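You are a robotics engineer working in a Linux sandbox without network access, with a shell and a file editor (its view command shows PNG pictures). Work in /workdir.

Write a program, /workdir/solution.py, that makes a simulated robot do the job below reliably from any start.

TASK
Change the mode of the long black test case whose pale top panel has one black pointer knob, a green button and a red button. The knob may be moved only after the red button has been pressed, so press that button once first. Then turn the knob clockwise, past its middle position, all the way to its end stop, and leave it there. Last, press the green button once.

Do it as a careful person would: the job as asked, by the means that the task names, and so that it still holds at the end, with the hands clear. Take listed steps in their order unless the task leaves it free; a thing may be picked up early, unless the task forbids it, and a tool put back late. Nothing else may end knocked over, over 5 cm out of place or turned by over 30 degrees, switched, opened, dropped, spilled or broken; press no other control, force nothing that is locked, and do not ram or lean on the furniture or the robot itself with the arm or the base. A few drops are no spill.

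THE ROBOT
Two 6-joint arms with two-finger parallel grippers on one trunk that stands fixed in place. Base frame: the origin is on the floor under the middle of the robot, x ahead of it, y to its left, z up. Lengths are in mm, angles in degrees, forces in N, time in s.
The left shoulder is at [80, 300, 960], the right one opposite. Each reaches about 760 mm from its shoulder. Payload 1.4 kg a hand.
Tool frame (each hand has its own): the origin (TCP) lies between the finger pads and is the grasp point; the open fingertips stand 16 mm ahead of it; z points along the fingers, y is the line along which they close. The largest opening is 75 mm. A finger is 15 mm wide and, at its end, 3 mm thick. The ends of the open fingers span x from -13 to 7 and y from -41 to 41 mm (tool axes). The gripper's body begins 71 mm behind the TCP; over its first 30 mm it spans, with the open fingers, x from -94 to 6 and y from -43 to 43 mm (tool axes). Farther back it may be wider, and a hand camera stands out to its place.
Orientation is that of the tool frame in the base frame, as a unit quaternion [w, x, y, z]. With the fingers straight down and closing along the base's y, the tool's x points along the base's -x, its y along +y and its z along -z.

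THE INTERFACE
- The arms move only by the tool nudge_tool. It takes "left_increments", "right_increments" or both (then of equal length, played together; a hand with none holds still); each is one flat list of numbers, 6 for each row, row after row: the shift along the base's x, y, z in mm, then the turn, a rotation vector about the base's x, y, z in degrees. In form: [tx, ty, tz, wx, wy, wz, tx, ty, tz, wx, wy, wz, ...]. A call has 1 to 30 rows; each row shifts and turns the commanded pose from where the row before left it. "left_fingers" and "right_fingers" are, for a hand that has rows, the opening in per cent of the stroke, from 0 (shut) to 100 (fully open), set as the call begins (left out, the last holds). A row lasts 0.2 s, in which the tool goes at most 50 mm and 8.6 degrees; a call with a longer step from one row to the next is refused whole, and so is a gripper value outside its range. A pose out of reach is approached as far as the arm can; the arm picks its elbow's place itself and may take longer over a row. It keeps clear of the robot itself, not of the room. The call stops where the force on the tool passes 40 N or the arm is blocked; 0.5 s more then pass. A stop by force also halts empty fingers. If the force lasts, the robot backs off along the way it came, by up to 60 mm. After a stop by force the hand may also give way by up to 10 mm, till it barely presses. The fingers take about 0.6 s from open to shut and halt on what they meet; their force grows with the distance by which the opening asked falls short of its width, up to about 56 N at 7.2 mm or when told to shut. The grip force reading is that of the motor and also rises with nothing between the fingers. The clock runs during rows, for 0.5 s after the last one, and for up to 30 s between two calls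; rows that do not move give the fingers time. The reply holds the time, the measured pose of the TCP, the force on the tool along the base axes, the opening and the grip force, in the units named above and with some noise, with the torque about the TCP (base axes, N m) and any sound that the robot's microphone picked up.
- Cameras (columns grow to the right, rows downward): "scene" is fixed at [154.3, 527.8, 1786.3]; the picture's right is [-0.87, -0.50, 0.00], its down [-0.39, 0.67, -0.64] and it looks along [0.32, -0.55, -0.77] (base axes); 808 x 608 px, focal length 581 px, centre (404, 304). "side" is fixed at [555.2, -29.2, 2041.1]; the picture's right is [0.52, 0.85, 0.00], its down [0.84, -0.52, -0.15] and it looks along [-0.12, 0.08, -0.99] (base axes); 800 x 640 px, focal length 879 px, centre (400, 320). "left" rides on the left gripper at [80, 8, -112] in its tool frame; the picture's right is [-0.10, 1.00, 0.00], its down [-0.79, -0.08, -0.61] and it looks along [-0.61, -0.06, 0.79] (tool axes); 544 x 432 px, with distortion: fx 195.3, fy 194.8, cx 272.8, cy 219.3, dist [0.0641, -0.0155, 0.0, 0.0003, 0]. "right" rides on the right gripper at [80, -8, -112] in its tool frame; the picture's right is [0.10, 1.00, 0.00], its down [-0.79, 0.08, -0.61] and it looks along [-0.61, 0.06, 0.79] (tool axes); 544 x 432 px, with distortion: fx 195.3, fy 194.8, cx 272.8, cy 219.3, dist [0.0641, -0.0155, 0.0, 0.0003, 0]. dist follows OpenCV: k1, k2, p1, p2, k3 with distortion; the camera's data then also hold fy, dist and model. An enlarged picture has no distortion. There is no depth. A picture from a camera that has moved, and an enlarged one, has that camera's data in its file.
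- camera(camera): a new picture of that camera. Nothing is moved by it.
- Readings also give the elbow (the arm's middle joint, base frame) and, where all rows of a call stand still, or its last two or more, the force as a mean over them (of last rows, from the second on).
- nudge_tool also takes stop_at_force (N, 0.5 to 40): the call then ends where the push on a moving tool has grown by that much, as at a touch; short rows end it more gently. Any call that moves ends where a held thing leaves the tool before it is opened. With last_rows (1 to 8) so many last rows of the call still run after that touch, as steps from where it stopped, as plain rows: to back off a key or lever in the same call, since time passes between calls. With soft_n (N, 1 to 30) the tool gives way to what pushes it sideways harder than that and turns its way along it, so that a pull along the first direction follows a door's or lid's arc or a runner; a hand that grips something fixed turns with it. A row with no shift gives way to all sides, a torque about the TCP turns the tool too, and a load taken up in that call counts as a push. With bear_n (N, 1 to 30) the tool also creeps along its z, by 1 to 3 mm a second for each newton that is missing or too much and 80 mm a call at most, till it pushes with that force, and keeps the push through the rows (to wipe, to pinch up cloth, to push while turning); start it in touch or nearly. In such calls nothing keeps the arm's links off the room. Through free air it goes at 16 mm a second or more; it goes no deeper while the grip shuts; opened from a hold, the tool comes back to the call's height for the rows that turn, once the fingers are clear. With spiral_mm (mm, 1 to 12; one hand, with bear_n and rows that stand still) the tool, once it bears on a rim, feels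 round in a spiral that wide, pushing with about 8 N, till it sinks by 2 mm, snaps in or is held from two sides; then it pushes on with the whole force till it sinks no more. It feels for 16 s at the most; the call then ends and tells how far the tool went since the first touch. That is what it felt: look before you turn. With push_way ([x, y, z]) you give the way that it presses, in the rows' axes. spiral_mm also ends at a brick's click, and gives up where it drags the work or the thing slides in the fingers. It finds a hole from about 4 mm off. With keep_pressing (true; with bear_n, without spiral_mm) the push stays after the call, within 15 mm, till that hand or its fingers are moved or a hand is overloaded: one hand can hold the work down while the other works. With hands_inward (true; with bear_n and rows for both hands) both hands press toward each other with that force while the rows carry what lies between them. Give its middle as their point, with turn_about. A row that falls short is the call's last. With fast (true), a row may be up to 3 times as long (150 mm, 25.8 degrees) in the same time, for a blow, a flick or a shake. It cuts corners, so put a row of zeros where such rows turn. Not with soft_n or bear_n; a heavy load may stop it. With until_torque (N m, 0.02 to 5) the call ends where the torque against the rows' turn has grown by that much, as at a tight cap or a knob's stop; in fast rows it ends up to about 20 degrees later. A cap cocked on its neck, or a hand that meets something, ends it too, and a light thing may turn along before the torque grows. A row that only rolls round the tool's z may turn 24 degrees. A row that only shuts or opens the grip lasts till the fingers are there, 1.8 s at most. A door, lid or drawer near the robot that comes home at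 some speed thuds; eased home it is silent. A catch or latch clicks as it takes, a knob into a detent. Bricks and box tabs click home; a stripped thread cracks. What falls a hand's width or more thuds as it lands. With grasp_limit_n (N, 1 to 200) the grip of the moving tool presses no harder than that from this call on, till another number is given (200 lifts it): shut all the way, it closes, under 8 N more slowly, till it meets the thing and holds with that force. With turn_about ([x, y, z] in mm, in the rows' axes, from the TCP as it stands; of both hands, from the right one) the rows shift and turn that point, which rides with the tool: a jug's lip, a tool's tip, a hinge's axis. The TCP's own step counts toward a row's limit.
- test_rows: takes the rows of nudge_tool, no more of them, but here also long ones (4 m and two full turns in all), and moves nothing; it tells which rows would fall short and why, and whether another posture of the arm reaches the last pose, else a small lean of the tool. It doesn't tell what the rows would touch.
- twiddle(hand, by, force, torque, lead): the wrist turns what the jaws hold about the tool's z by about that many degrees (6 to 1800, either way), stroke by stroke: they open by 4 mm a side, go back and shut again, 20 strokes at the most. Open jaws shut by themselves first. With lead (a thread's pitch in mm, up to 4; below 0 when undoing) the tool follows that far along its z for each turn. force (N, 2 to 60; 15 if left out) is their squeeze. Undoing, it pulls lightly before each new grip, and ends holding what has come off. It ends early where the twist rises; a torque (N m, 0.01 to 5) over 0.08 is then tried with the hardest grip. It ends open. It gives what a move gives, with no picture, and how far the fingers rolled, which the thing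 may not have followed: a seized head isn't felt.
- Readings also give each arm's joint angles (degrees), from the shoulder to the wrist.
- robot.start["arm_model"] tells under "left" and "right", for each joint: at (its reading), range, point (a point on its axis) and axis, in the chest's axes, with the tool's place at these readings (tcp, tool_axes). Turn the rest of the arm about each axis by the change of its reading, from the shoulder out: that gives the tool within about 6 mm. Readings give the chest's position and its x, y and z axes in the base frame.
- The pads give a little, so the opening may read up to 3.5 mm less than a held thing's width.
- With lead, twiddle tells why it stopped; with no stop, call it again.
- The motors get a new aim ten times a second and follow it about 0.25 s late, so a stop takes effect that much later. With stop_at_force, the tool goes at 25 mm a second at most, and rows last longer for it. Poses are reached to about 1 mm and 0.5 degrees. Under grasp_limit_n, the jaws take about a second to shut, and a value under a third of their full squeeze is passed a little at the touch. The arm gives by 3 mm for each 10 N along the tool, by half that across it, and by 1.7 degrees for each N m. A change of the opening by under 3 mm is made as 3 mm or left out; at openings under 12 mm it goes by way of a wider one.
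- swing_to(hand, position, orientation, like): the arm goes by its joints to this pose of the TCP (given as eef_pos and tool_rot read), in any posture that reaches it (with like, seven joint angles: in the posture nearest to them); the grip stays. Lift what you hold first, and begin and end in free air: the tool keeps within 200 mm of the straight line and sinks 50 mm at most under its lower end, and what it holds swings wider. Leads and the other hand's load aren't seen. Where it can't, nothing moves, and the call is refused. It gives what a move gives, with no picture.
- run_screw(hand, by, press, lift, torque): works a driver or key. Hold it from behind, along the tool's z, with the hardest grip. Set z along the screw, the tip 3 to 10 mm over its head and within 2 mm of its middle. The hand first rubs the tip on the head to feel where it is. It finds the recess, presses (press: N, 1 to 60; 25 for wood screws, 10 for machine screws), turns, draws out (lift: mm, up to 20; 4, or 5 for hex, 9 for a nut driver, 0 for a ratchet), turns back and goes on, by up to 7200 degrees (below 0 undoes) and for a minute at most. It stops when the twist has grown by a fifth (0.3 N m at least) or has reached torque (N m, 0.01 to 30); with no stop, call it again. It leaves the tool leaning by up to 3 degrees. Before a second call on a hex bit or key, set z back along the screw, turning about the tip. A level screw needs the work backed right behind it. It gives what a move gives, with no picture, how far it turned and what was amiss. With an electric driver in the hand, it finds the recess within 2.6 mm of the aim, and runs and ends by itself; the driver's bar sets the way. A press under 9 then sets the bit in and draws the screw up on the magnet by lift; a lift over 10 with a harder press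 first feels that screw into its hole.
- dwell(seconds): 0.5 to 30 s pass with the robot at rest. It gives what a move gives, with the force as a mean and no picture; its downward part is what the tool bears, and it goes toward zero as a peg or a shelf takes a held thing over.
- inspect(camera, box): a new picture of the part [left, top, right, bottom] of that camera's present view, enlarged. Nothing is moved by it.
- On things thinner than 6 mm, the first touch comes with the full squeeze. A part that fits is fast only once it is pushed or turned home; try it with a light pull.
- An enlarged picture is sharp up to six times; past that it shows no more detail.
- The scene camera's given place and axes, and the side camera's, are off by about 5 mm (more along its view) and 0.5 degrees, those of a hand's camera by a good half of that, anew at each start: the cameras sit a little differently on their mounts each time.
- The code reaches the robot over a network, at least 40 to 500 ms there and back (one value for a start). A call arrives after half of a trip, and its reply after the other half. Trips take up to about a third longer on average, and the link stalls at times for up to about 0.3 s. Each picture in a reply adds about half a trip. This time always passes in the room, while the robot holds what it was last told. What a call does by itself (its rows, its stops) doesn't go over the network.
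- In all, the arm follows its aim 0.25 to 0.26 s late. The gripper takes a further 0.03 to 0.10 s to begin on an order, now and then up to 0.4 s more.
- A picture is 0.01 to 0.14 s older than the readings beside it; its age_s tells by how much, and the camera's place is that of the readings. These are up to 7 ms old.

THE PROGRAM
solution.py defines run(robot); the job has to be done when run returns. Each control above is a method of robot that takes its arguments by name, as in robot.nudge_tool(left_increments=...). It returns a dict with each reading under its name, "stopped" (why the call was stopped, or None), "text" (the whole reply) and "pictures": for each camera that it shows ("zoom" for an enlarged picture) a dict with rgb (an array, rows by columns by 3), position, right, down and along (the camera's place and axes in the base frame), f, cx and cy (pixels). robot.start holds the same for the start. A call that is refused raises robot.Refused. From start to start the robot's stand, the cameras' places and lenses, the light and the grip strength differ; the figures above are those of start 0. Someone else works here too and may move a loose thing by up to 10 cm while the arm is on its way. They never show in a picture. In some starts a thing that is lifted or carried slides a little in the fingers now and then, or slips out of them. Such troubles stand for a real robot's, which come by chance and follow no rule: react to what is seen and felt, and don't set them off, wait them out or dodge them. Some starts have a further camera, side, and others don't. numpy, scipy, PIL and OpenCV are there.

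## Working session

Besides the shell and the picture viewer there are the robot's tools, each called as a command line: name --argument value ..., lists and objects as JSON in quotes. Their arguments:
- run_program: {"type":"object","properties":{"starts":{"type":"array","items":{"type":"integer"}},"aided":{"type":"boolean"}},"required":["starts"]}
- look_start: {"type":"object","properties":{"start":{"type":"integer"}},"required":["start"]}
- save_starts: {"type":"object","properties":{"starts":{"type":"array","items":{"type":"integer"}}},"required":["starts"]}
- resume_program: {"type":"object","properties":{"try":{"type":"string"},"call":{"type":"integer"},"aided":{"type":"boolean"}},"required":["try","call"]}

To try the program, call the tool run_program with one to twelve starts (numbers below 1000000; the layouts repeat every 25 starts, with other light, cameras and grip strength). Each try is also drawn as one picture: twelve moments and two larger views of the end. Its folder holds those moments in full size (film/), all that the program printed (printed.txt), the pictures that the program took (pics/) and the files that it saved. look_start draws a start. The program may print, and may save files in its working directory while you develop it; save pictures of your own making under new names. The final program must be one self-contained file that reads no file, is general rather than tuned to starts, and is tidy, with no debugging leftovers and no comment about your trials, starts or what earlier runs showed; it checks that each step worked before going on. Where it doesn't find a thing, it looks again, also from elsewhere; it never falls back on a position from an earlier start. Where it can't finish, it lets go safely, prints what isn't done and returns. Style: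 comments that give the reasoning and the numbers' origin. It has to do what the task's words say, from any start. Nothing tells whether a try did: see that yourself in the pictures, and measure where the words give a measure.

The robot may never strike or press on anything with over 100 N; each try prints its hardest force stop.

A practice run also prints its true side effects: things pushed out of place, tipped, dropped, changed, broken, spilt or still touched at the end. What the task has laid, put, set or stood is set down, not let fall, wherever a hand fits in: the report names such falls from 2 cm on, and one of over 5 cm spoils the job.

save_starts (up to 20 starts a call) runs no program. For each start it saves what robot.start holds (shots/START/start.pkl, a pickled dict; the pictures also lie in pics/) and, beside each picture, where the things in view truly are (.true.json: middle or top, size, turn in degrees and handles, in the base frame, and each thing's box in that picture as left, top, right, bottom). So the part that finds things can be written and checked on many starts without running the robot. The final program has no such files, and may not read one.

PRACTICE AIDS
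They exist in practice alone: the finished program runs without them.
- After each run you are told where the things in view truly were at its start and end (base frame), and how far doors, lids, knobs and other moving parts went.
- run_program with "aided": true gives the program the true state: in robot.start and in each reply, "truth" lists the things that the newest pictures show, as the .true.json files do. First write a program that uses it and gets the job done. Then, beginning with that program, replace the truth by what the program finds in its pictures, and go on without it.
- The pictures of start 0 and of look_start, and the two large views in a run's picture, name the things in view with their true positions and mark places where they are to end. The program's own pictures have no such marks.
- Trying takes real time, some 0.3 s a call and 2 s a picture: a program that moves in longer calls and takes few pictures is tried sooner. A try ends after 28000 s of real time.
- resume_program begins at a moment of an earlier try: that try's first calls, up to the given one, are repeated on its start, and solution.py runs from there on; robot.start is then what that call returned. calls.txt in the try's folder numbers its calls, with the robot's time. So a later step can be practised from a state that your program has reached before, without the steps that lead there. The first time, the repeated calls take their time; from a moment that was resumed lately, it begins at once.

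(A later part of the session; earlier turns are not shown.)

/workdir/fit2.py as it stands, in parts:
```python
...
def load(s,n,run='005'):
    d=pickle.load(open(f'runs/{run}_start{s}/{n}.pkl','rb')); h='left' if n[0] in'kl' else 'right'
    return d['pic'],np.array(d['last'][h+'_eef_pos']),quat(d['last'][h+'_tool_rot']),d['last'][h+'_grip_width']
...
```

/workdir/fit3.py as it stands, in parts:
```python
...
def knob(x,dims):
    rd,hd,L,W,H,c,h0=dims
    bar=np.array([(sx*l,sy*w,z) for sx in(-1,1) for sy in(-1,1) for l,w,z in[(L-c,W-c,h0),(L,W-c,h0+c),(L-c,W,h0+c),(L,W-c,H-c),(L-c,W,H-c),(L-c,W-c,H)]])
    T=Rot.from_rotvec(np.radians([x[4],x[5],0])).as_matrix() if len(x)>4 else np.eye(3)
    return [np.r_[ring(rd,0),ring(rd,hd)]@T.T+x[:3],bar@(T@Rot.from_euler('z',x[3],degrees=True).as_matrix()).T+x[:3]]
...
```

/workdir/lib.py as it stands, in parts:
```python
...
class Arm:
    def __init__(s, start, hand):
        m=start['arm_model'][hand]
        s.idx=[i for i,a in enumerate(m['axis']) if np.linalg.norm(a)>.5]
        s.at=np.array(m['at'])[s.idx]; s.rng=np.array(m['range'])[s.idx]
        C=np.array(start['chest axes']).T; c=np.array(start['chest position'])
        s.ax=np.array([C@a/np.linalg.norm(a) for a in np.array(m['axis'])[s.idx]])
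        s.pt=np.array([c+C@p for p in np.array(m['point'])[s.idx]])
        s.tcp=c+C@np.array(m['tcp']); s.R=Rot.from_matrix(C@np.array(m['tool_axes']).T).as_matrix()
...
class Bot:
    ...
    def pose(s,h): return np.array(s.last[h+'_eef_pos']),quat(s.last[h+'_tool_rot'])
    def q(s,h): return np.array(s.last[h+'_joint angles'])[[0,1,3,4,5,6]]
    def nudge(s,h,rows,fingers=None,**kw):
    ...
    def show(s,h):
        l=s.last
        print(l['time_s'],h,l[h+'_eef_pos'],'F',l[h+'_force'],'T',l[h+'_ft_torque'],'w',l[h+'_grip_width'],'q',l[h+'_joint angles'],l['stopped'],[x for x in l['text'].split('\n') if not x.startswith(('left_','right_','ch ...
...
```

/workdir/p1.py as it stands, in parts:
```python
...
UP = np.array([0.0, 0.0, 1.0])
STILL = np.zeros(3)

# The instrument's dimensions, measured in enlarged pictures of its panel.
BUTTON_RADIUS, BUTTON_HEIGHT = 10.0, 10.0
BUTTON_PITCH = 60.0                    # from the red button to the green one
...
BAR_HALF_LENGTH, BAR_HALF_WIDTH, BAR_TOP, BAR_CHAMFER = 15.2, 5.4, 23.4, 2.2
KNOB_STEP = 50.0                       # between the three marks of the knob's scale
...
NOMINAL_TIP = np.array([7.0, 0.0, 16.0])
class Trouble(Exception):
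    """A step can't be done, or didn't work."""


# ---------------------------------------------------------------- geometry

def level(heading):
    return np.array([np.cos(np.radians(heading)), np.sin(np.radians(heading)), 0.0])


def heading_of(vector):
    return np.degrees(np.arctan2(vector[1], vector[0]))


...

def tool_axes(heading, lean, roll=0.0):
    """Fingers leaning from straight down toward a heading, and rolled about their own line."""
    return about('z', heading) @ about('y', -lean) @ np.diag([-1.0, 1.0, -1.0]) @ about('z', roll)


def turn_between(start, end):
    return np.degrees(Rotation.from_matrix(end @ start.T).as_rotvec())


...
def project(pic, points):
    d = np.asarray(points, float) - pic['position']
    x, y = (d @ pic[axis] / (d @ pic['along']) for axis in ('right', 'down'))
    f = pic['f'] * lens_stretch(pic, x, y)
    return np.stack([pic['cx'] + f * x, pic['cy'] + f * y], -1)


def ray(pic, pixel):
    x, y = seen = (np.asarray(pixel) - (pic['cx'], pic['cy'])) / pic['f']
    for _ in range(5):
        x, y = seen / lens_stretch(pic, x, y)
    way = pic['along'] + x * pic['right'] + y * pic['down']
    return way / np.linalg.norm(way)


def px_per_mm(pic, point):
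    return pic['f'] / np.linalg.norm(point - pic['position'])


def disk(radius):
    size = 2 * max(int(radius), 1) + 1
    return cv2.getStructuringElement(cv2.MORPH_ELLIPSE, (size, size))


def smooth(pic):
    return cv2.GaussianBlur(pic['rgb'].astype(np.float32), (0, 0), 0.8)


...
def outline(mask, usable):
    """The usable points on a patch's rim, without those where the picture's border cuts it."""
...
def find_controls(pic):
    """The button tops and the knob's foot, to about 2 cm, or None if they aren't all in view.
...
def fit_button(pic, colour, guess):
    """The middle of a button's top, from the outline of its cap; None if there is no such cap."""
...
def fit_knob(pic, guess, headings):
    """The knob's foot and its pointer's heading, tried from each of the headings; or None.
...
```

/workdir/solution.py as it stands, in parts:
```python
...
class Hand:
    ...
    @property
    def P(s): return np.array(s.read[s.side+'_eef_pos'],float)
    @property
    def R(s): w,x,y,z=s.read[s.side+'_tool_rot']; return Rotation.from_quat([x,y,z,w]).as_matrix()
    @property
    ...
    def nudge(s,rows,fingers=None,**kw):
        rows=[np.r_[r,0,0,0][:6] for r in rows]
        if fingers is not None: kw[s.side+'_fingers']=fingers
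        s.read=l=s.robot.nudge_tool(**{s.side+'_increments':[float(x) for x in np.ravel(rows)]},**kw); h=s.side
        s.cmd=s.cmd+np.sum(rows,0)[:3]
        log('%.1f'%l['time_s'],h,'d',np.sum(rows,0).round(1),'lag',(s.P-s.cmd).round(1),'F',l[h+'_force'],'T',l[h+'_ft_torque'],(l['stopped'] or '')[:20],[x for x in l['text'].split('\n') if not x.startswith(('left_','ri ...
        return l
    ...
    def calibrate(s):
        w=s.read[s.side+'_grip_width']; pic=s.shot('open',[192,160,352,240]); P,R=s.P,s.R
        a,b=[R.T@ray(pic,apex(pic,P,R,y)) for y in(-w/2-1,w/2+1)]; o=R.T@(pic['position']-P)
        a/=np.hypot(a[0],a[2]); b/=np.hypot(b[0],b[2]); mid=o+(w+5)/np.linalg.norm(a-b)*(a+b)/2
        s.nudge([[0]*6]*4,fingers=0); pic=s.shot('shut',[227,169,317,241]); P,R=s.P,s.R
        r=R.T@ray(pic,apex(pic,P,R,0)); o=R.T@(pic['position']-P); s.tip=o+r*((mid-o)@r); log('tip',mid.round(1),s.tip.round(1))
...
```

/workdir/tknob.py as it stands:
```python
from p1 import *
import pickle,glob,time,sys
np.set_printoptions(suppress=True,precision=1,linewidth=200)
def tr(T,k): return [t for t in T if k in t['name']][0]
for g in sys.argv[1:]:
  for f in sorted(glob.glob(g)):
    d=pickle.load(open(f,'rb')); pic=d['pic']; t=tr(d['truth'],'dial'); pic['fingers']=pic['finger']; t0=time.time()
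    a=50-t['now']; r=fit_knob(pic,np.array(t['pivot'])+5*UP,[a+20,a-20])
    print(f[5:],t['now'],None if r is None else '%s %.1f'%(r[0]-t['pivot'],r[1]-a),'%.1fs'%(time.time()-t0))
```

```bash
cd /workdir && python tknob.py 'runs/010_start*/l*_[kse].pkl' | cut -c10-70 | paste - -
```

```text
0/l03_k.pkl 0.0 [ 1.8 -7.1 15.7] -2.3 0.1s	0/l04_k.pkl 0.0 [ 0.6 -7.8 17.1] -2.2 0.1s
0/l05_k.pkl 0.0 [ 0.2 -7.  16.3] -2.1 0.1s	0/l06_k.pkl 0.0 [-0.4 -6.7 15.5] -2.1 0.1s
0/l07_s.pkl 0.1 [-0.3 -6.5 14.6] -2.0 0.1s	0/l08_s.pkl 0.1 [-0.4 -6.8 14.3] -2.2 0.1s
0/l09_s.pkl 0.4 [-0.  -7.2 14. ] -2.1 0.1s	0/l10_s.pkl 1.0 [ 0.2 -7.7 13.6] -2.1 0.1s
0/l11_s.pkl 2.2 [ 1.1 -8.1 13.6] -2.1 0.1s	0/l12_s.pkl 23.8 [ 1.2 -7.4 13.8] -2.2 0.1s
0/l13_s.pkl 24.5 [ 2.9 -5.5 16.8] -2.7 0.1s	0/l14_s.pkl 24.5 [ 4.1 -7.3 20.3] -2.5 0.1s
0/l15_s.pkl 24.5 [ 5.5 -7.3 21.3] -2.6 0.1s	0/l16_s.pkl 24.5 [ 5.5 -7.2 20.9] -2.3 0.1s
0/l17_s.pkl 24.5 [ 5.5 -7.2 21.3] -2.2 0.1s	0/l18_s.pkl 24.5 [ 5.8 -7.2 20.5] -2.4 0.1s
0/l19_e.pkl 24.4 [ 8.2 -5.5 22.3] -2.7 0.1s	0/l20_k.pkl 24.4 [ 1.4 -7.8 10.8] -1.7 0.1s
0/l21_k.pkl 24.4 [-1.9 -7.   6.9] -1.7 0.1s	0/l22_k.pkl 24.4 [-2.5 -6.   6.9] -1.8 0.1s
0/l23_k.pkl 24.4 [-2.6 -5.6  6.8] -1.9 0.1s	0/l24_s.pkl 24.4 [-3.  -3.9  6.6] -2.0 0.1s
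0/l25_s.pkl 24.3 [-2.9 -3.4  7.2] -2.1 0.1s	0/l26_s.pkl 24.3 [-3.  -3.3  7.4] -2.1 0.1s
0/l27_s.pkl 24.2 [-2.7 -2.5  7.6] -1.8 0.1s	0/l28_s.pkl 24.2 [-2.6 -1.8  7.6] -2.1 0.1s
0/l29_s.pkl 24.2 [-2.8 -1.3  8. ] -2.1 0.1s	0/l30_s.pkl 24.2 [-2.4 -0.8  8.2] -2.0 0.1s
0/l31_s.pkl 24.2 [-2.  -0.4  8.4] -2.0 0.1s	0/l32_s.pkl 24.2 [-2.3  0.3  8.6] -2.1 0.1s
0/l33_s.pkl 24.2 [-2.1  0.7  8.9] -2.0 0.1s	0/l34_s.pkl 24.3 [-1.6  1.2  8.9] -2.1 0.1s
0/l35_s.pkl 24.3 [-1.6  1.7  9. ] -1.6 0.1s	0/l36_e.pkl 52.2 [  0.7 -11.2  10.9] -2.5 0.1s
1/l03_k.pkl 0.0 [10.3  1.5 14.8] 2.4 0.1s	1/l04_k.pkl 0.0 [ 9.5  2.4 15. ] 2.4 0.1s
1/l05_k.pkl 0.0 [ 9.4  2.1 14.6] 2.6 0.1s	1/l06_k.pkl 0.0 [ 8.5  1.2 13.7] 2.6 0.1s
1/l07_s.pkl 0.4 [ 8.2  0.  13.1] 2.5 0.1s	1/l08_s.pkl 0.6 [ 8.3 -0.5 12.8] 2.4 0.1s
1/l09_s.pkl 1.6 [ 8.5 -0.8 12.9] 2.5 0.1s	1/l10_s.pkl 2.8 [ 8.9 -1.1 12.3] 2.8 0.1s
1/l11_s.pkl 51.3 [ 7.9 -1.3 11.9] 2.7 0.1s	1/l12_e.pkl 51.3 [10.4  1.1 12.9] 3.6 0.1s
1/l13_k.pkl 51.3 [ 0.6 -6.   5.2] 2.3 0.1s	1/l14_k.pkl 51.3 [ 0.1 -2.6  7.2] 3.1 0.1s
1/l15_k.pkl 51.3 [-0.4 -3.2  7.1] 3.1 0.1s	1/l16_k.pkl 51.3 [-1.1 -3.1  6.4] 2.9 0.1s
1/l17_s.pkl 51.3 [-0.9 -3.8  6.3] 3.0 0.1s	1/l18_s.pkl 51.3 [-1.4 -3.3  6.7] 3.2 0.1s
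1/l19_s.pkl 51.2 [-1.5 -3.   6.9] 3.3 0.1s	1/l20_s.pkl 51.2 [-1.6 -2.4  7.2] 3.1 0.1s
1/l21_s.pkl 51.2 [-1.5 -2.   7.3] 3.8 0.1s	1/l22_s.pkl 51.2 [-1.2 -1.5  7.4] 3.7 0.1s
1/l23_s.pkl 51.9 [-1.1 -1.   7.5] 3.4 0.1s	1/l24_s.pkl 53.0 [-0.7 -0.5  7.7] 3.7 0.1s
1/l25_s.pkl 53.8 [-1.   0.   7.7] 3.6 0.1s	1/l26_s.pkl 54.7 [-0.5  0.5  7.9] 4.0 0.1s
1/l27_s.pkl 57.0 [-0.6  0.9  8.1] 3.8 0.1s	1/l28_s.pkl 57.6 [-0.2  1.9  8.2] 3.8 0.1s
1/l29_e.pkl 57.7 [ 1.8 -9.1  7.8] 2.2 0.1s	2/l03_k.pkl 0.0 [ 4.2 -3.8  0.4] 2.4 0.1s
2/l04_k.pkl 0.0 [ 4.7 -2.6  0.8] 2.5 0.1s	2/l05_k.pkl 0.0 [ 4.1 -3.5  1.1] 2.1 0.1s
2/l06_k.pkl 0.0 [ 3.9 -4.4  1.7] 2.2 0.1s	2/l07_s.pkl 0.1 [ 3.4 -5.5  1.6] 2.6 0.1s
2/l08_s.pkl 0.7 [ 3.4 -5.9  2. ] 2.4 0.1s	2/l09_s.pkl 6.5 [ 3.4 -6.2  1.8] 2.6 0.1s
2/l10_s.pkl 52.1 [ 3.  -6.5  1.5] 2.9 0.1s	2/l11_e.pkl 52.1 [ 3.1 -2.9  0.6] 2.5 0.1s
2/l12_k.pkl 52.1 [1.1 5.6 0. ] 2.0 0.1s	2/l13_k.pkl 52.1 [2.  7.2 2. ] 2.4 0.1s
2/l14_k.pkl 52.1 [1.2 6.8 1.9] 2.4 0.1s	2/l15_k.pkl 52.1 [0.7 6.1 1.4] 2.5 0.1s
2/l16_s.pkl 52.1 [0.6 5.9 1.3] 2.6 0.1s	2/l17_s.pkl 52.1 [0.7 6.1 1.4] 2.8 0.1s
2/l18_s.pkl 52.1 [1.  6.4 1.2] 3.1 0.1s	2/l19_s.pkl 52.3 [1.5 6.9 1.1] 3.1 0.1s
2/l20_s.pkl 54.9 [1.6 7.4 1.1] 3.1 0.1s	2/l21_s.pkl 61.9 [1.5 7.9 1.2] 2.6 0.1s
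2/l22_s.pkl 63.2 [1.9 7.9 1.2] 2.9 0.1s	2/l23_s.pkl 65.0 [2.3 8.5 0.9] 2.7 0.1s
2/l24_s.pkl 66.6 [2.6 9.  0.9] 3.2 0.1s	2/l25_s.pkl 68.2 [2.7 9.3 1. ] 3.2 0.1s
2/l26_s.pkl 69.8 [2.8 9.7 0.6] 3.2 0.1s	2/l27_s.pkl 71.1 [3.  9.9 0.8] 3.0 0.1s
2/l28_e.pkl 71.1 [1.6 2.8 1.2] 2.0 0.1s	
```

```bash
cd /workdir && cat > p2.py <<'E'


def finger_end(pic, place, axes, y):
    """The pixel of the dark fingertip expected at y in the tool frame; it points up in the picture."""
    grey = smooth(pic).mean(2)
    dark = ndimage.binary_opening(grey < 0.5 * np.percentile(grey, 70), iterations=2)
    end, pad = project(pic, place + [NOMINAL_TIP + [0, y, 0], [NOMINAL_TIP[0], y, 0]] @ axes.T)
    scale = px_per_mm(pic, place + axes @ NOMINAL_TIP)
    labels, _ = ndimage.label(dark)
    rows, columns = np.nonzero(dark)
    if not len(rows):
        return end + 1000
    k = np.argmin(np.hypot(columns - pad[0], rows - pad[1]))
    own = (labels[rows, columns] == labels[rows[k], columns[k]]) & (np.abs(columns - end[0]) < 15 * scale)
    own[k] = True
    last = own & (rows < rows[own].min() + 1.2 * scale)
    return np.array([columns[last].mean() + 0.5, rows[last].min()])


# ---------------------------------------------------------------- one hand

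class Hand:
    def __init__(self, robot, side):
        self.robot, self.side = robot, side
        self.outward = 1 if side == 'left' else -1
        self.reading = robot.start
        self.tip_in_tool = NOMINAL_TIP
        # The camera's mount in the tool frame, to tell where in its view a thing will show.
        self.lens = dict(robot.start['pictures'][side])
        self.lens['position'] = self.lens['position'] - self.place
        for key in ('position', 'right', 'down', 'along'):
            self.lens[key] = self.axes.T @ self.lens[key]

    @property
    def place(self):
        return np.array(self.reading[self.side + '_eef_pos'], float)

    @property
    def axes(self):
        return Rotation.from_quat(np.roll(self.reading[self.side + '_tool_rot'], -1)).as_matrix()

    @property
    def tip(self):
        return self.place + self.axes @ self.tip_in_tool

    def bearing(self, point):
        """The heading of a point from the arm's first, upright axis."""
        first_axis = self.robot.start['arm_model'][self.side]['point'][0]
        return heading_of(point - self.robot.start['chest position'] - first_axis)

    def nudge(self, rows, fingers=None):
        """Play rows (a shift, or a shift and a turn) and give the number of clicks heard."""
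        order = {self.side + '_increments': [float(v) for row in rows for v in np.r_[row, STILL][:6]]}
        if fingers is not None:
            order[self.side + '_fingers'] = fingers
        self.reading = self.robot.nudge_tool(**order)
        if self.reading['stopped']:
            raise Trouble(f"the {self.side} arm was stopped: {self.reading['stopped']}")
        return sum(line.count('click') for line in self.reading['text'].splitlines()
                   if line.startswith('heard'))

    def go(self, place, axes, step=35.0):
        shift, turn = place - self.place, turn_between(self.axes, axes)
        count = int(max(np.linalg.norm(shift) / step, np.linalg.norm(turn) / 7)) + 1
        self.nudge([np.r_[shift, turn] / count] * count)

    def put_tip(self, point, axes=None, step=35.0):
        axes = self.axes if axes is None else axes
        self.go(point - axes @ self.tip_in_tool, axes, step)

    def rise(self):
        """Up along the trunk, well short of the bench, to the place of rest."""
        x, y, z = self.place
        self.go([min(x, 250), y, z + 10], tool_axes(0, 5))
        self.go([250, y, 1080], tool_axes(0, 25))
        self.rest()

    def rest(self):
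        """High in front of the shoulder, clear of the case and of the other hand's work."""
        self.go([300, 260 * self.outward, 1265], tool_axes(-20 * self.outward, 58))

    def elbow_bend(self, tip, axes):
        """The elbow's angle for a pose by the arm model: 0 is straight, or out of reach."""
        start = self.robot.start
        model, chest = start['arm_model'][self.side], np.array(start['chest axes']).T
        goal = tip - axes @ self.tip_in_tool - start['chest position']

        def miss(turns):
            place, frame = np.array(model['tcp']), np.array(model['tool_axes']).T
            for axis, point, turn in reversed(list(zip(model['axis'], model['point'], turns))):
                spin = Rotation.from_rotvec(np.multiply(axis, turn), degrees=True).as_matrix()
                place, frame = point + spin @ (place - point), spin @ frame
            return np.r_[chest @ place - goal, 3 * turn_between(axes, chest @ frame)]

        fit = least_squares(miss, np.subtract(self.reading[self.side + '_joint angles'], model['at']))
        return abs(model['at'][3] + fit.x[3]) if fit.cost < 1 else 0.0

    def steepest_axes(self, farthest, heading, roll):
        """The steepest pose for a piece of work whose farthest point is given.

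        With the elbow nearly straight the arm moves in jerks, and from a lean of 58 degrees on the
        gripper's body comes within 2 cm of the panel.
        """
        for lean in (48, 50, 52, 54, 56):
            axes = tool_axes(heading, lean, roll)
            if self.elbow_bend(farthest, axes) > (42 if lean < 56 else 20):
                return axes
        raise Trouble(f'the panel is out of reach of the {self.side} arm')

    def look(self, point, half_width):
        """An enlarged picture round a point, with a mask of where the shut fingers are in it."""
        in_tool = self.axes.T @ (point - self.place)
        depth = (in_tool - self.lens['position']) @ self.lens['along']
        size = np.array(self.lens['rgb'].shape[1::-1])
        # Enlarging more than six times adds nothing.
        half = size / 2 * np.clip(2 * half_width * self.lens['f'] / depth / size[0], 1 / 6, 1)
        middle = np.clip(project(self.lens, in_tool), half, size - half)
        box = [int(v) for v in np.r_[middle - half, middle + half]]
        pic = self.robot.inspect(camera=self.side, box=box)['pictures']['zoom']

        mask = np.zeros(pic['rgb'].shape[:2], np.uint8)
        taper = [(0, 1.8), (-29, 7), (-46, 14), (-61, 25)]   # from the tip back: z, half thickness
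        for piece in zip(taper, taper[1:]):
            corners = [(x, s * y, z) for z, y in piece for s in (-1, 1) for x in (-11, 0)]
            pixels = project(pic, self.tip + corners @ self.axes.T).astype(np.int32)
            cv2.fillConvexPoly(mask, cv2.convexHull(pixels), 1)
        return dict(pic, fingers=cv2.dilate(mask, disk(1.5 * px_per_mm(pic, self.tip))) > 0)

    def shut_and_find_tip(self):
        """Shut the fingers and measure where their tip is as this hand's camera sees things.

        The camera sits a little differently each time, enough to miss the knob's bar. The known
        gap between the open fingertips gives their distance, and the shut tip its direction.
        """
        def sight(half_width, ys):
            pic = self.look(self.place + self.axes @ NOMINAL_TIP, half_width)
            rays = [self.axes.T @ ray(pic, finger_end(pic, self.place, self.axes, y)) for y in ys]
            return self.axes.T @ (pic['position'] - self.place), rays

        # The tips need a pale ground; where there is none, try another piece of the room.
        for turn, lean in ((0, 58), (0, 72), (20, 72), (-20, 72)):
            if lean != 58:
                self.go(self.place, tool_axes(turn - 20 * self.outward, lean))
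                self.nudge([STILL] * 4, fingers=100)
            gap = self.reading[self.side + '_grip_width'] + 5      # each tip is 2.5 mm outside its pad
            eye, rays = sight(60, (-gap / 2, gap / 2))
            a, b = (way / np.hypot(way[0], way[2]) for way in rays)
            between = gap / np.linalg.norm(a - b) * (a + b) / 2
            self.nudge([STILL] * 4, fingers=0)
            eye, (way,) = sight(30, (0,))
            found = way * (between @ way)
            if np.linalg.norm(found - between) < 2.5 and np.linalg.norm(eye + found - NOMINAL_TIP) < 16:
                self.tip_in_tool = eye + found
                return
        raise Trouble(f'the {self.side} fingertips could not be made out')

    def survey(self):
        """Where the controls are now: by the fixed cameras, or else by this hand's from above."""
        for camera in ('side', 'scene'):
            if camera in self.robot.start['pictures']:
                controls = find_controls(self.robot.camera(camera=camera)['pictures'][camera])
                if controls:
                    return controls
        for heading in (-15, 10, -40):
            # Rolled so, the camera is at its highest and looks across in front of the robot.
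            self.go([390, 230 * self.outward, 1285], tool_axes(heading * self.outward, 58, 85 * self.outward))
            controls = find_controls(self.robot.camera(camera=self.side)['pictures'][self.side])
            if controls:
                break
        self.rest()
        if not controls:
            raise Trouble("the case's controls were not found")
        return controls

    def hover(self, point, heading, roll):
        """To a first close view, far enough off for any error in the point."""
        self.put_tip(point - 125 * level(heading) + 110 * UP, tool_axes(heading, 52, roll))

    def withdraw(self):
        """Up and back from the panel, square to the arm's line, which is always within reach."""
        back = -level(self.bearing(self.place))
        self.nudge([15 * UP + 4 * back] * 2 + [25 * (UP + back)] * 3)


# ---------------------------------------------------------------- the buttons

def see_button(hand, colour, guess, half_width=40):
    top = fit_button(hand.look(guess, half_width), colour, guess)
    if top is None or np.linalg.norm(top - guess) > 1.2 * half_width:
        raise Lost(f'the {colour} button is not where it was expected')
    return top


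def press(hand, colour):
    """Press a button once, till it clicks, and let it go."""
    controls = hand.survey()
    # Rolled by 85 degrees, the gripper's wide side and its camera stand sideways, off the panel.
    heading, roll = hand.bearing(controls[colour]) + 10, -85
    ahead = level(heading)
    hand.hover(controls[colour], heading, roll)
    # The binding posts are red too: it is the button only if its fellow is beside it.
    tops = {c: see_button(hand, c, controls[c], 70) for c in ('red', 'green')}
    if abs(np.linalg.norm(tops['red'] - tops['green']) - BUTTON_PITCH) > 25:
        raise Lost('the two buttons are not side by side')
    top = tops[colour]
    axes = hand.steepest_axes(top + 30 * UP, heading, roll)
    # The finger's end is 11 mm wide, and its middle is to land on the button's middle.
    offset = axes @ [5.5, 0, 0]
    hand.put_tip(top + offset - 45 * ahead + 60 * UP, axes)
    top = see_button(hand, colour, top)
    hand.put_tip(top + offset + 30 * UP, axes, 10)

    # Where the elbow's motion reverses, the tip drops by up to 12 mm. That is got over with 22 mm
    # to spare, and from there the tip only goes down.
    for height in (22, 12, 12, 12, 12):
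        top = see_button(hand, colour, top)
        off = hand.tip - top - offset
        if off[2] < 16 and np.hypot(*off[:2]) < 2:
            break
        hand.put_tip(top + offset + min(height, off[2]) * UP, step=10)
    else:
        raise Lost(f'the fingertip did not settle over the {colour} button')

    # The arm is a soft spring here, 0.13 N per mm: the button clicks with the aim 20 to 30 mm below
    # it. One even push to twice that leaves no doubt and no time to flutter. It leans back a little,
    # lest the tip skid forward, and pitches the wrist down as much as the load bends it up.
    touch = np.r_[top + offset + 2 * UP - hand.tip, STILL]
    push = -np.r_[UP + 0.3 * ahead, STILL] + np.r_[STILL, 0.1 * level(heading + 90)]
    depth = 54
    clicks = hand.nudge([touch / 3] * 3 + [push * depth / 6] * 6 + [STILL] * 2)
    while not clicks and depth < 90:
        depth += 18
        clicks = hand.nudge([push * 9] * 2 + [STILL] * 2)
    hand.nudge([-push * depth / 3] * 3 + [15 * UP - 5 * ahead] * 2)
    if not clicks:
        raise Trouble(f'the {colour} button did not click')


# ---------------------------------------------------------------- the knob

class Knob:
    """The knob as the hand's camera last saw it."""

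    def __init__(self, hand):
        self.hand = hand
        self.foot = self.heading = self.first_heading = None

    @property
    def turned(self):
        """Degrees clockwise from the first mark."""
        return 0.0 if self.first_heading is None else self.first_heading - self.heading

    def find(self):
        controls = self.hand.survey()
        # The middle mark lies square to the row of controls.
        self.foot, self.middle_mark = controls['knob'], controls['row'] - 90

    def see(self, half_width=45):
        # Starts on either side, since the bar turned a little each way has much the same outline.
        around = self.middle_mark if self.heading is None else self.heading - 10
        for wider in (1, 1.5):
            pic = self.hand.look(self.foot + BAR_TOP / 2 * UP, half_width * wider)
            seen = fit_knob(pic, self.foot, [around, around - 35, around + 35])
            if seen and np.linalg.norm(seen[0] - self.foot) < 1.2 * half_width:
                break
        else:
            raise Lost('the knob is not where it was expected')
        self.foot, self.heading = seen
        if self.first_heading is None:
            marks_done = round((self.middle_mark + KNOB_STEP - self.heading) / KNOB_STEP)
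            self.first_heading = self.heading + KNOB_STEP * marks_done

    def beside(self, end, radius, gap=0.0):
        """The fingertip's place against the face of the bar that drives an end (0: the pointer,
        180: the tail) clockwise, half way up; the tip's own half thickness is 1.3 mm."""
        heading = self.heading + end
        return (self.foot + radius * level(heading)
                + (BAR_HALF_WIDTH + 1.3 + gap) * level(heading + 90) + 12 * UP)


def reach_bar(hand, knob, end, radius):
    """Bring the fingertip beside one end of the bar, with its edge on the camera's side to it."""
    bearing = hand.bearing(knob.foot)
    # The elbow must not reverse as the push begins, or the tip jumps along the bar. The push on the
    # pointer stretches the arm, so the tip comes in low from behind; that on the tail bends it a
    # little, so the tip comes down from above.
    if end == 0:
        heading, roll, way = bearing - 8, -85, 0.94 * level(bearing) - 0.34 * UP
        stages, gap = (75, 50, 30, 14, 0), 4
    else:
        heading, roll, way = bearing + 15, 85, -UP
        stages, gap = (32, 20, 9, 0), 5.5
    hand.hover(knob.foot, heading, roll)
    knob.see(70)
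    farthest = knob.beside(end, radius) + (25 * level(bearing) if end == 0 else 32 * UP)
    axes = hand.steepest_axes(farthest, heading, roll)
    hand.put_tip(knob.foot - 60 * level(bearing) + 65 * UP, axes)
    for distance in stages:
        knob.see()
        hand.put_tip(knob.beside(end, radius, gap) - distance * way, axes if distance == stages[0] else None, 10)
    for _ in range(3):
        knob.see()
        if np.linalg.norm(hand.tip - knob.beside(end, radius, gap)) < 3:
            return
        hand.put_tip(knob.beside(end, radius, gap), step=10)
    knob.see()


def push_bar(hand, knob, end, radius, goal):
    """Push an end of the bar clockwise. Tells 'there', 'stuck' or 'slipped'.

    The arm is a spring of 0.23 N per mm sideways, and the knob gives at about 6 N. So the aim is
    led ahead of the touch, square to the bar's face, and the lead grows while the knob holds.
    """
    radial = level(hand.bearing(knob.foot))
    aim, lead, moved, outcome = hand.tip, 0.0, 0.0, 'stuck'
    try:
        for _ in range(20):
            if moved < 8:
                lead += 6
            if lead > 60:
                break
            # The face turns away as the knob gives: leaning the push 12 degrees after it keeps the
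            # tip from sliding off the end.
            way = level(knob.heading + end - 90 - (12 if lead > 8 else 0))
            # Along its own line the arm is 1.6 times as stiff, and a push there makes the tip dip.
            along = 0.6 * way @ radial
            target = knob.beside(end, radius) + lead * (way - along * 2 / 3 * radial + 0.25 * along * UP)
            before = knob.turned
            step, aim = target - aim, target
            hand.nudge([step / 2] * 2 + [STILL] * 2)
            knob.see()
            moved = knob.turned - before
            outcome = goal(moved) and 'there' or 'stuck'
            if outcome == 'there':
                break
            off = hand.tip - knob.foot
            if np.hypot(*off[:2]) > 20 or off[2] > BAR_TOP + 1:
                outcome = 'slipped'
                break
    finally:
        # Take the lead off before lifting, so that the finger neither drags the bar nor springs on.
        away = 3 * level(knob.heading + end + 90)
        hand.nudge([(hand.tip - aim + away) / 2] * 2 + [8 * UP - 2 * radial] * 3)
    return outcome


def turn_knob(hand, knob):
    """Turn the knob clockwise to its end stop: by the pointer to the middle, then by the tail.

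    Past the middle the pointer's driving face is turned away from the robot, and before it the
    tail's.
    """
    full = 2 * KNOB_STEP
    radius = {0: 9.0, 180: 11.0}
    for _ in range(6):
        knob.find()
        end = 0 if knob.turned < KNOB_STEP - 8 else 180
        reach_bar(hand, knob, end, radius[end])
        if end == 0:
            outcome = push_bar(hand, knob, end, radius[end], lambda moved: knob.turned > KNOB_STEP - 5)
        else:
            outcome = push_bar(hand, knob, end, radius[end], lambda moved: knob.turned > full - 5 and moved < 1.5)
        knob.see()
        hand.withdraw()
        hand.rest()
        if outcome == 'there' and knob.turned > full - 4:
            return
        radius[end] += {'there': 0, 'stuck': 1.5, 'slipped': -1.5}[outcome]
    raise Trouble(f'the knob stayed at {knob.turned:.0f} of its {full:.0f} degrees')


# ---------------------------------------------------------------- the job

def carry_out(hand, step, *args):
    """Do a step; where it loses sight of its control, back off and look for it afresh."""
    for tries_left in (2, 1, 0):
        try:
            return step(hand, *args)
        except Lost:
            if not tries_left:
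                raise
        finally:
            if hand.place[0] > 350:
                hand.withdraw()
            hand.rest()


def run(robot):
    left, right = Hand(robot, 'left'), Hand(robot, 'right')
    steps = [('press the red button', right, press, 'red'),
             ('turn the knob to its end stop', left, turn_knob, Knob(left)),
             ('press the green button', right, press, 'green')]
    try:
        for hand in (right, left):
            hand.rise()
            hand.shut_and_find_tip()
        while steps:
            carry_out(*steps[0][1:])
            steps.pop(0)
    except (Trouble, robot.Refused) as trouble:
        print(f"Stopped, as {trouble}. Not done: {', '.join(step[0] for step in steps)}.")
E
python - <<'E'
s=open('/workdir/p1.py').read()
s=s.replace('''    """A step can't be done, or didn't work."""
''','''    """A step can't be done, or didn't work."""


class Lost(Trouble):
    """A control isn't seen where it should be; the step may be begun again."""
''')
open('/workdir/p1.py','w').write(s)
E
cat > dev.py <<'E'


# ================= development logging =================
import pickle, traceback
np.set_printoptions(suppress=True, linewidth=250, precision=1)
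_LOG = open('log.txt', 'a'); _S = {'n': 0, 'truth': None, 'hand': None}
def log(*a): print(*a, file=_LOG, flush=True)
def _now(key):
    for t in _S['truth'] or []:
        if key in t['name']: return t['now']
_nudge = Hand.nudge
def _n(self, rows, fingers=None):
    t0 = self.tip; d = np.sum([np.r_[r, 0, 0, 0][:6] for r in rows], 0); _S['hand'] = self
    try: return _nudge(self, rows, fingers)
    finally:
        l = self.reading; h = self.side
        log('%.1f' % l['time_s'], h[0], 'd', d[:3], 'got', self.tip - t0, 'F', l[h + '_force'], 'el', l[h + '_joint angles'][3],
            [x[:60] for x in l['text'].split('\n') if not x.startswith(('left_', 'right_', 'chest', 'time', 'truth', 'left joints', 'right joints', 'stopped in'))] or '')
Hand.nudge = _n
_look = Hand.look
def _l(self, point, half):
    insp = self.robot.inspect
    class R:
        def __getattr__(s, k): return getattr(real, k)
        def inspect(s, **k):
            r = insp(**k); _S['truth'] = r.get('truth'); return r
    real = self.robot; self.robot = R()
    try: pic = _look(self, point, half)
    finally: self.robot = real
    _S['n'] += 1; _S['hand'] = self
    pickle.dump(dict(pic=pic, P=self.place, R=self.axes, tip=self.tip_in_tool, guess=point, truth=_S['truth']), open('%s%03d.pkl' % (self.side[0], _S['n']), 'wb'))
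    return pic
Hand.look = _l
_see = Knob.see
def _s(self, *a):
    _see(self, *a); o = self.hand.tip - self.foot
    log('     K#%d turned %.1f true %s  u %.1f n %.1f z %.1f' % (_S['n'], self.turned, _now('dial'), o @ level(self.heading), o @ level(self.heading + 90), o[2]), self.foot)
Knob.see = _s
_sb = see_button
def see_button(hand, colour, guess, *a):
    top = _sb(hand, colour, guess, *a); log('     B#%d' % _S['n'], colour, top, 'moved', top - guess, 'off', hand.tip - top - hand.axes @ [5.5, 0, 0]); return top
def _wrap(owner, name, show=True):
    f = owner[name] if isinstance(owner, dict) else getattr(owner, name)
    def g(*a, **k):
        log('>>', name, *[x for x in a if isinstance(x, (str, int, float))])
        try: r = f(*a, **k)
        except Exception as e:
            log('!!', name, repr(e)); raise
        if r is not None: log('<<', name, 'lean %.0f' % np.degrees(np.arccos(-r[2, 2])) if name == 'steepest_axes' else r)
        if name == 'shut_and_find_tip': log('<< tip', a[0].tip_in_tool)
        return r
    if isinstance(owner, dict): owner[name] = g
    else: setattr(owner, name, g)
for _k in ('press', 'reach_bar', 'push_bar', 'turn_knob'): _wrap(globals(), _k)
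for _k in ('survey', 'steepest_axes', 'shut_and_find_tip'): _wrap(Hand, _k)
E
cat > mk.sh <<'E'
cat p1.py p2.py > final.py; cat final.py dev.py > solution.py; python -m pyflakes final.py 2>/dev/null; python -c "import final"
E
sh mk.sh; python - <<'E'
import os,pickle,time; os.chdir('/workdir')
from final import *
class R: start=pickle.load(open('shots/1/start.pkl','rb'))
h=Hand(R,'right'); t=time.time()
print([round(h.elbow_bend(np.array([584,-17,1130.]),tool_axes(h.bearing(np.array([584,-17,1130.]))+10,l,-85))) for l in range(44,60,2)],time.time()-t)
h=Hand(R,'left')
print([round(h.elbow_bend(np.array([579,108,1130.]),tool_axes(h.bearing(np.array([579,108,1130.]))+15,l,85))) for l in range(44,60,2)],time.time()-t)
E
```

```text
[0, 0, 22, 37, 45, 52, 57, 62] 0.2599618434906006
[0, 0, 30, 41, 48, 54, 59, 64] 0.4939444065093994
```

run_program --starts '[0,1,2]' --aided true

```text
start 0: the program ran to its end; ended at 231 s after 257 calls; force stops 0; side effects: none; picture: runs/012_start0/film.png
truly, at the start (base frame, mm): loop injection set stop button middle [580.0, -80.0, 1097.0], slid to -0.0 (shut 0.0, open 3.0); loop injection set mode dial middle [590.0, 120.0, 1101.0], turned to 0.0 degrees (shut 0.0, open 100.0); loop injection set start button middle [580.0, -20.0, 1097.0], slid to -0.0 (shut 0.0, open 3.0); data card stand middle [400.0, -350.0, 944.0], turned -90.0 degrees; mica test capacitor middle [430.0, -650.0, 901.0], turned -90.0 degrees; mica test capacitor middle [500.0, -650.0, 901.0], turned -90.0 degrees; far console wide bay left door middle [369.0, 279.0, 470.0], turned to 0.0 degrees (shut 0.0, open 105.0)
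truly, at the end (base frame, mm): loop injection set stop button middle [580.0, -80.0, 1097.0], slid to -0.0 (shut 0.0, open 3.0); loop injection set mode dial middle [590.0, 120.0, 1101.0], turned to 67.1 degrees (shut 0.0, open 100.0); loop injection set start button middle [580.0, -20.0, 1097.0], slid to -0.0 (shut 0.0, open 3.0); data card stand middle [400.0, -350.0, 944.0], turned -90.0 degrees
truly, parts that move: loop injection set stop button slides from 0 (shut) to 3 (open) mm: -0 at the start, -0 to 3 on the way, -0 at the end; loop injection set mode dial turns from 0 (shut) to 100 (open) degrees: 0 at the start, 0 to 67.3 on the way, 67.1 at the end; loop injection set start button slides from 0 (shut) to 3 (open) mm: -0 at the start, -0 to -0 on the way, -0 at the end; far console wide bay left door turns from 0 (shut) to 105 (open) degrees: 0 at the start, 0 to 0 on the way, 0 at the end; loop injection set power switch turns from 0 (shut) to 50 (open) degrees: -0 at the start, -0 to -0 on the way, -0 at the end
Stopped, as the knob stayed at 67 of its 100 degrees. Not done: turn the knob to its end stop, press the green button.

start 1: the program ran to its end; ended at 228 s after 239 calls; force stops 0; side effects: none; picture: runs/012_start1/film.png
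truly, at the start (base frame, mm): loop injection set stop button middle [530.0, -30.0, 1097.0], slid to -0.0 (shut 0.0, open 3.0); loop injection set mode dial middle [540.0, 170.0, 1101.0], turned to 0.0 degrees (shut 0.0, open 100.0); loop injection set start button middle [530.0, 30.0, 1097.0], slid to -0.0 (shut 0.0, open 3.0); data card stand middle [350.0, -300.0, 944.0], turned -90.0 degrees; mica test capacitor middle [380.0, -600.0, 901.0], turned -90.0 degrees; mica test capacitor middle [450.0, -600.0, 901.0], turned -90.0 degrees; flight case lid middle [600.0, -550.0, 1110.0], turned -180.0 degrees
truly, at the end (base frame, mm): loop injection set stop button middle [530.0, -30.0, 1097.0], slid to -0.0 (shut 0.0, open 3.0); loop injection set mode dial middle [540.0, 170.0, 1101.0], turned to 67.9 degrees (shut 0.0, open 100.0); loop injection set start button middle [530.0, 30.0, 1097.0], slid to -0.0 (shut 0.0, open 3.0); data card stand middle [350.0, -300.0, 944.0], turned -90.0 degrees; flight case lid middle [600.0, -550.0, 1110.0], turned -180.0 degrees; loop injection set power switch middle [715.0, -310.0, 1104.0], turned to -0.0 degrees (shut 0.0, open 50.0)
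truly, parts that move: loop injection set stop button slides from 0 (shut) to 3 (open) mm: -0 at the start, -0 to 3 on the way, -0 at the end; loop injection set mode dial turns from 0 (shut) to 100 (open) degrees: 0 at the start, 0 to 68.2 on the way, 67.9 at the end; loop injection set start button slides from 0 (shut) to 3 (open) mm: -0 at the start, -0 to -0 on the way, -0 at the end; loop injection set power switch turns from 0 (shut) to 50 (open) degrees: -0 at the start, -0 to -0 on the way, -0 at the end
Stopped, as the knob stayed at 67 of its 100 degrees. Not done: turn the knob to its end stop, press the green button.

start 2: the program ran to its end; ended at 181 s after 124 calls; force stops 0; side effects: none; picture: runs/012_start2/film.png
truly, at the start (base frame, mm): loop injection set stop button middle [530.0, -80.0, 1097.0], slid to -0.0 (shut 0.0, open 3.0); loop injection set mode dial middle [540.0, 120.0, 1101.0], turned to 0.0 degrees (shut 0.0, open 100.0); loop injection set start button middle [530.0, -20.0, 1097.0], slid to -0.0 (shut 0.0, open 3.0); data card stand middle [350.0, -350.0, 944.0], turned -90.0 degrees; mica test capacitor middle [380.0, -650.0, 901.0], turned -90.0 degrees; flight case lid middle [600.0, -600.0, 1110.0], turned -180.0 degrees
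truly, at the end (base frame, mm): loop injection set stop button middle [530.0, -80.0, 1097.0], slid to -0.0 (shut 0.0, open 3.0); loop injection set mode dial middle [540.0, 120.0, 1101.0], turned to 100.0 degrees (shut 0.0, open 100.0); loop injection set start button middle [530.0, -20.0, 1097.0], slid to -0.0 (shut 0.0, open 3.0); data card stand middle [350.0, -350.0, 944.0], turned -90.0 degrees
truly, parts that move: loop injection set stop button slides from 0 (shut) to 3 (open) mm: -0 at the start, -0 to 3 on the way, -0 at the end; loop injection set mode dial turns from 0 (shut) to 100 (open) degrees: 0 at the start, 0 to 100 on the way, 100 at the end; loop injection set start button slides from 0 (shut) to 3 (open) mm: -0 at the start, -0 to 3 on the way, -0 at the end
```

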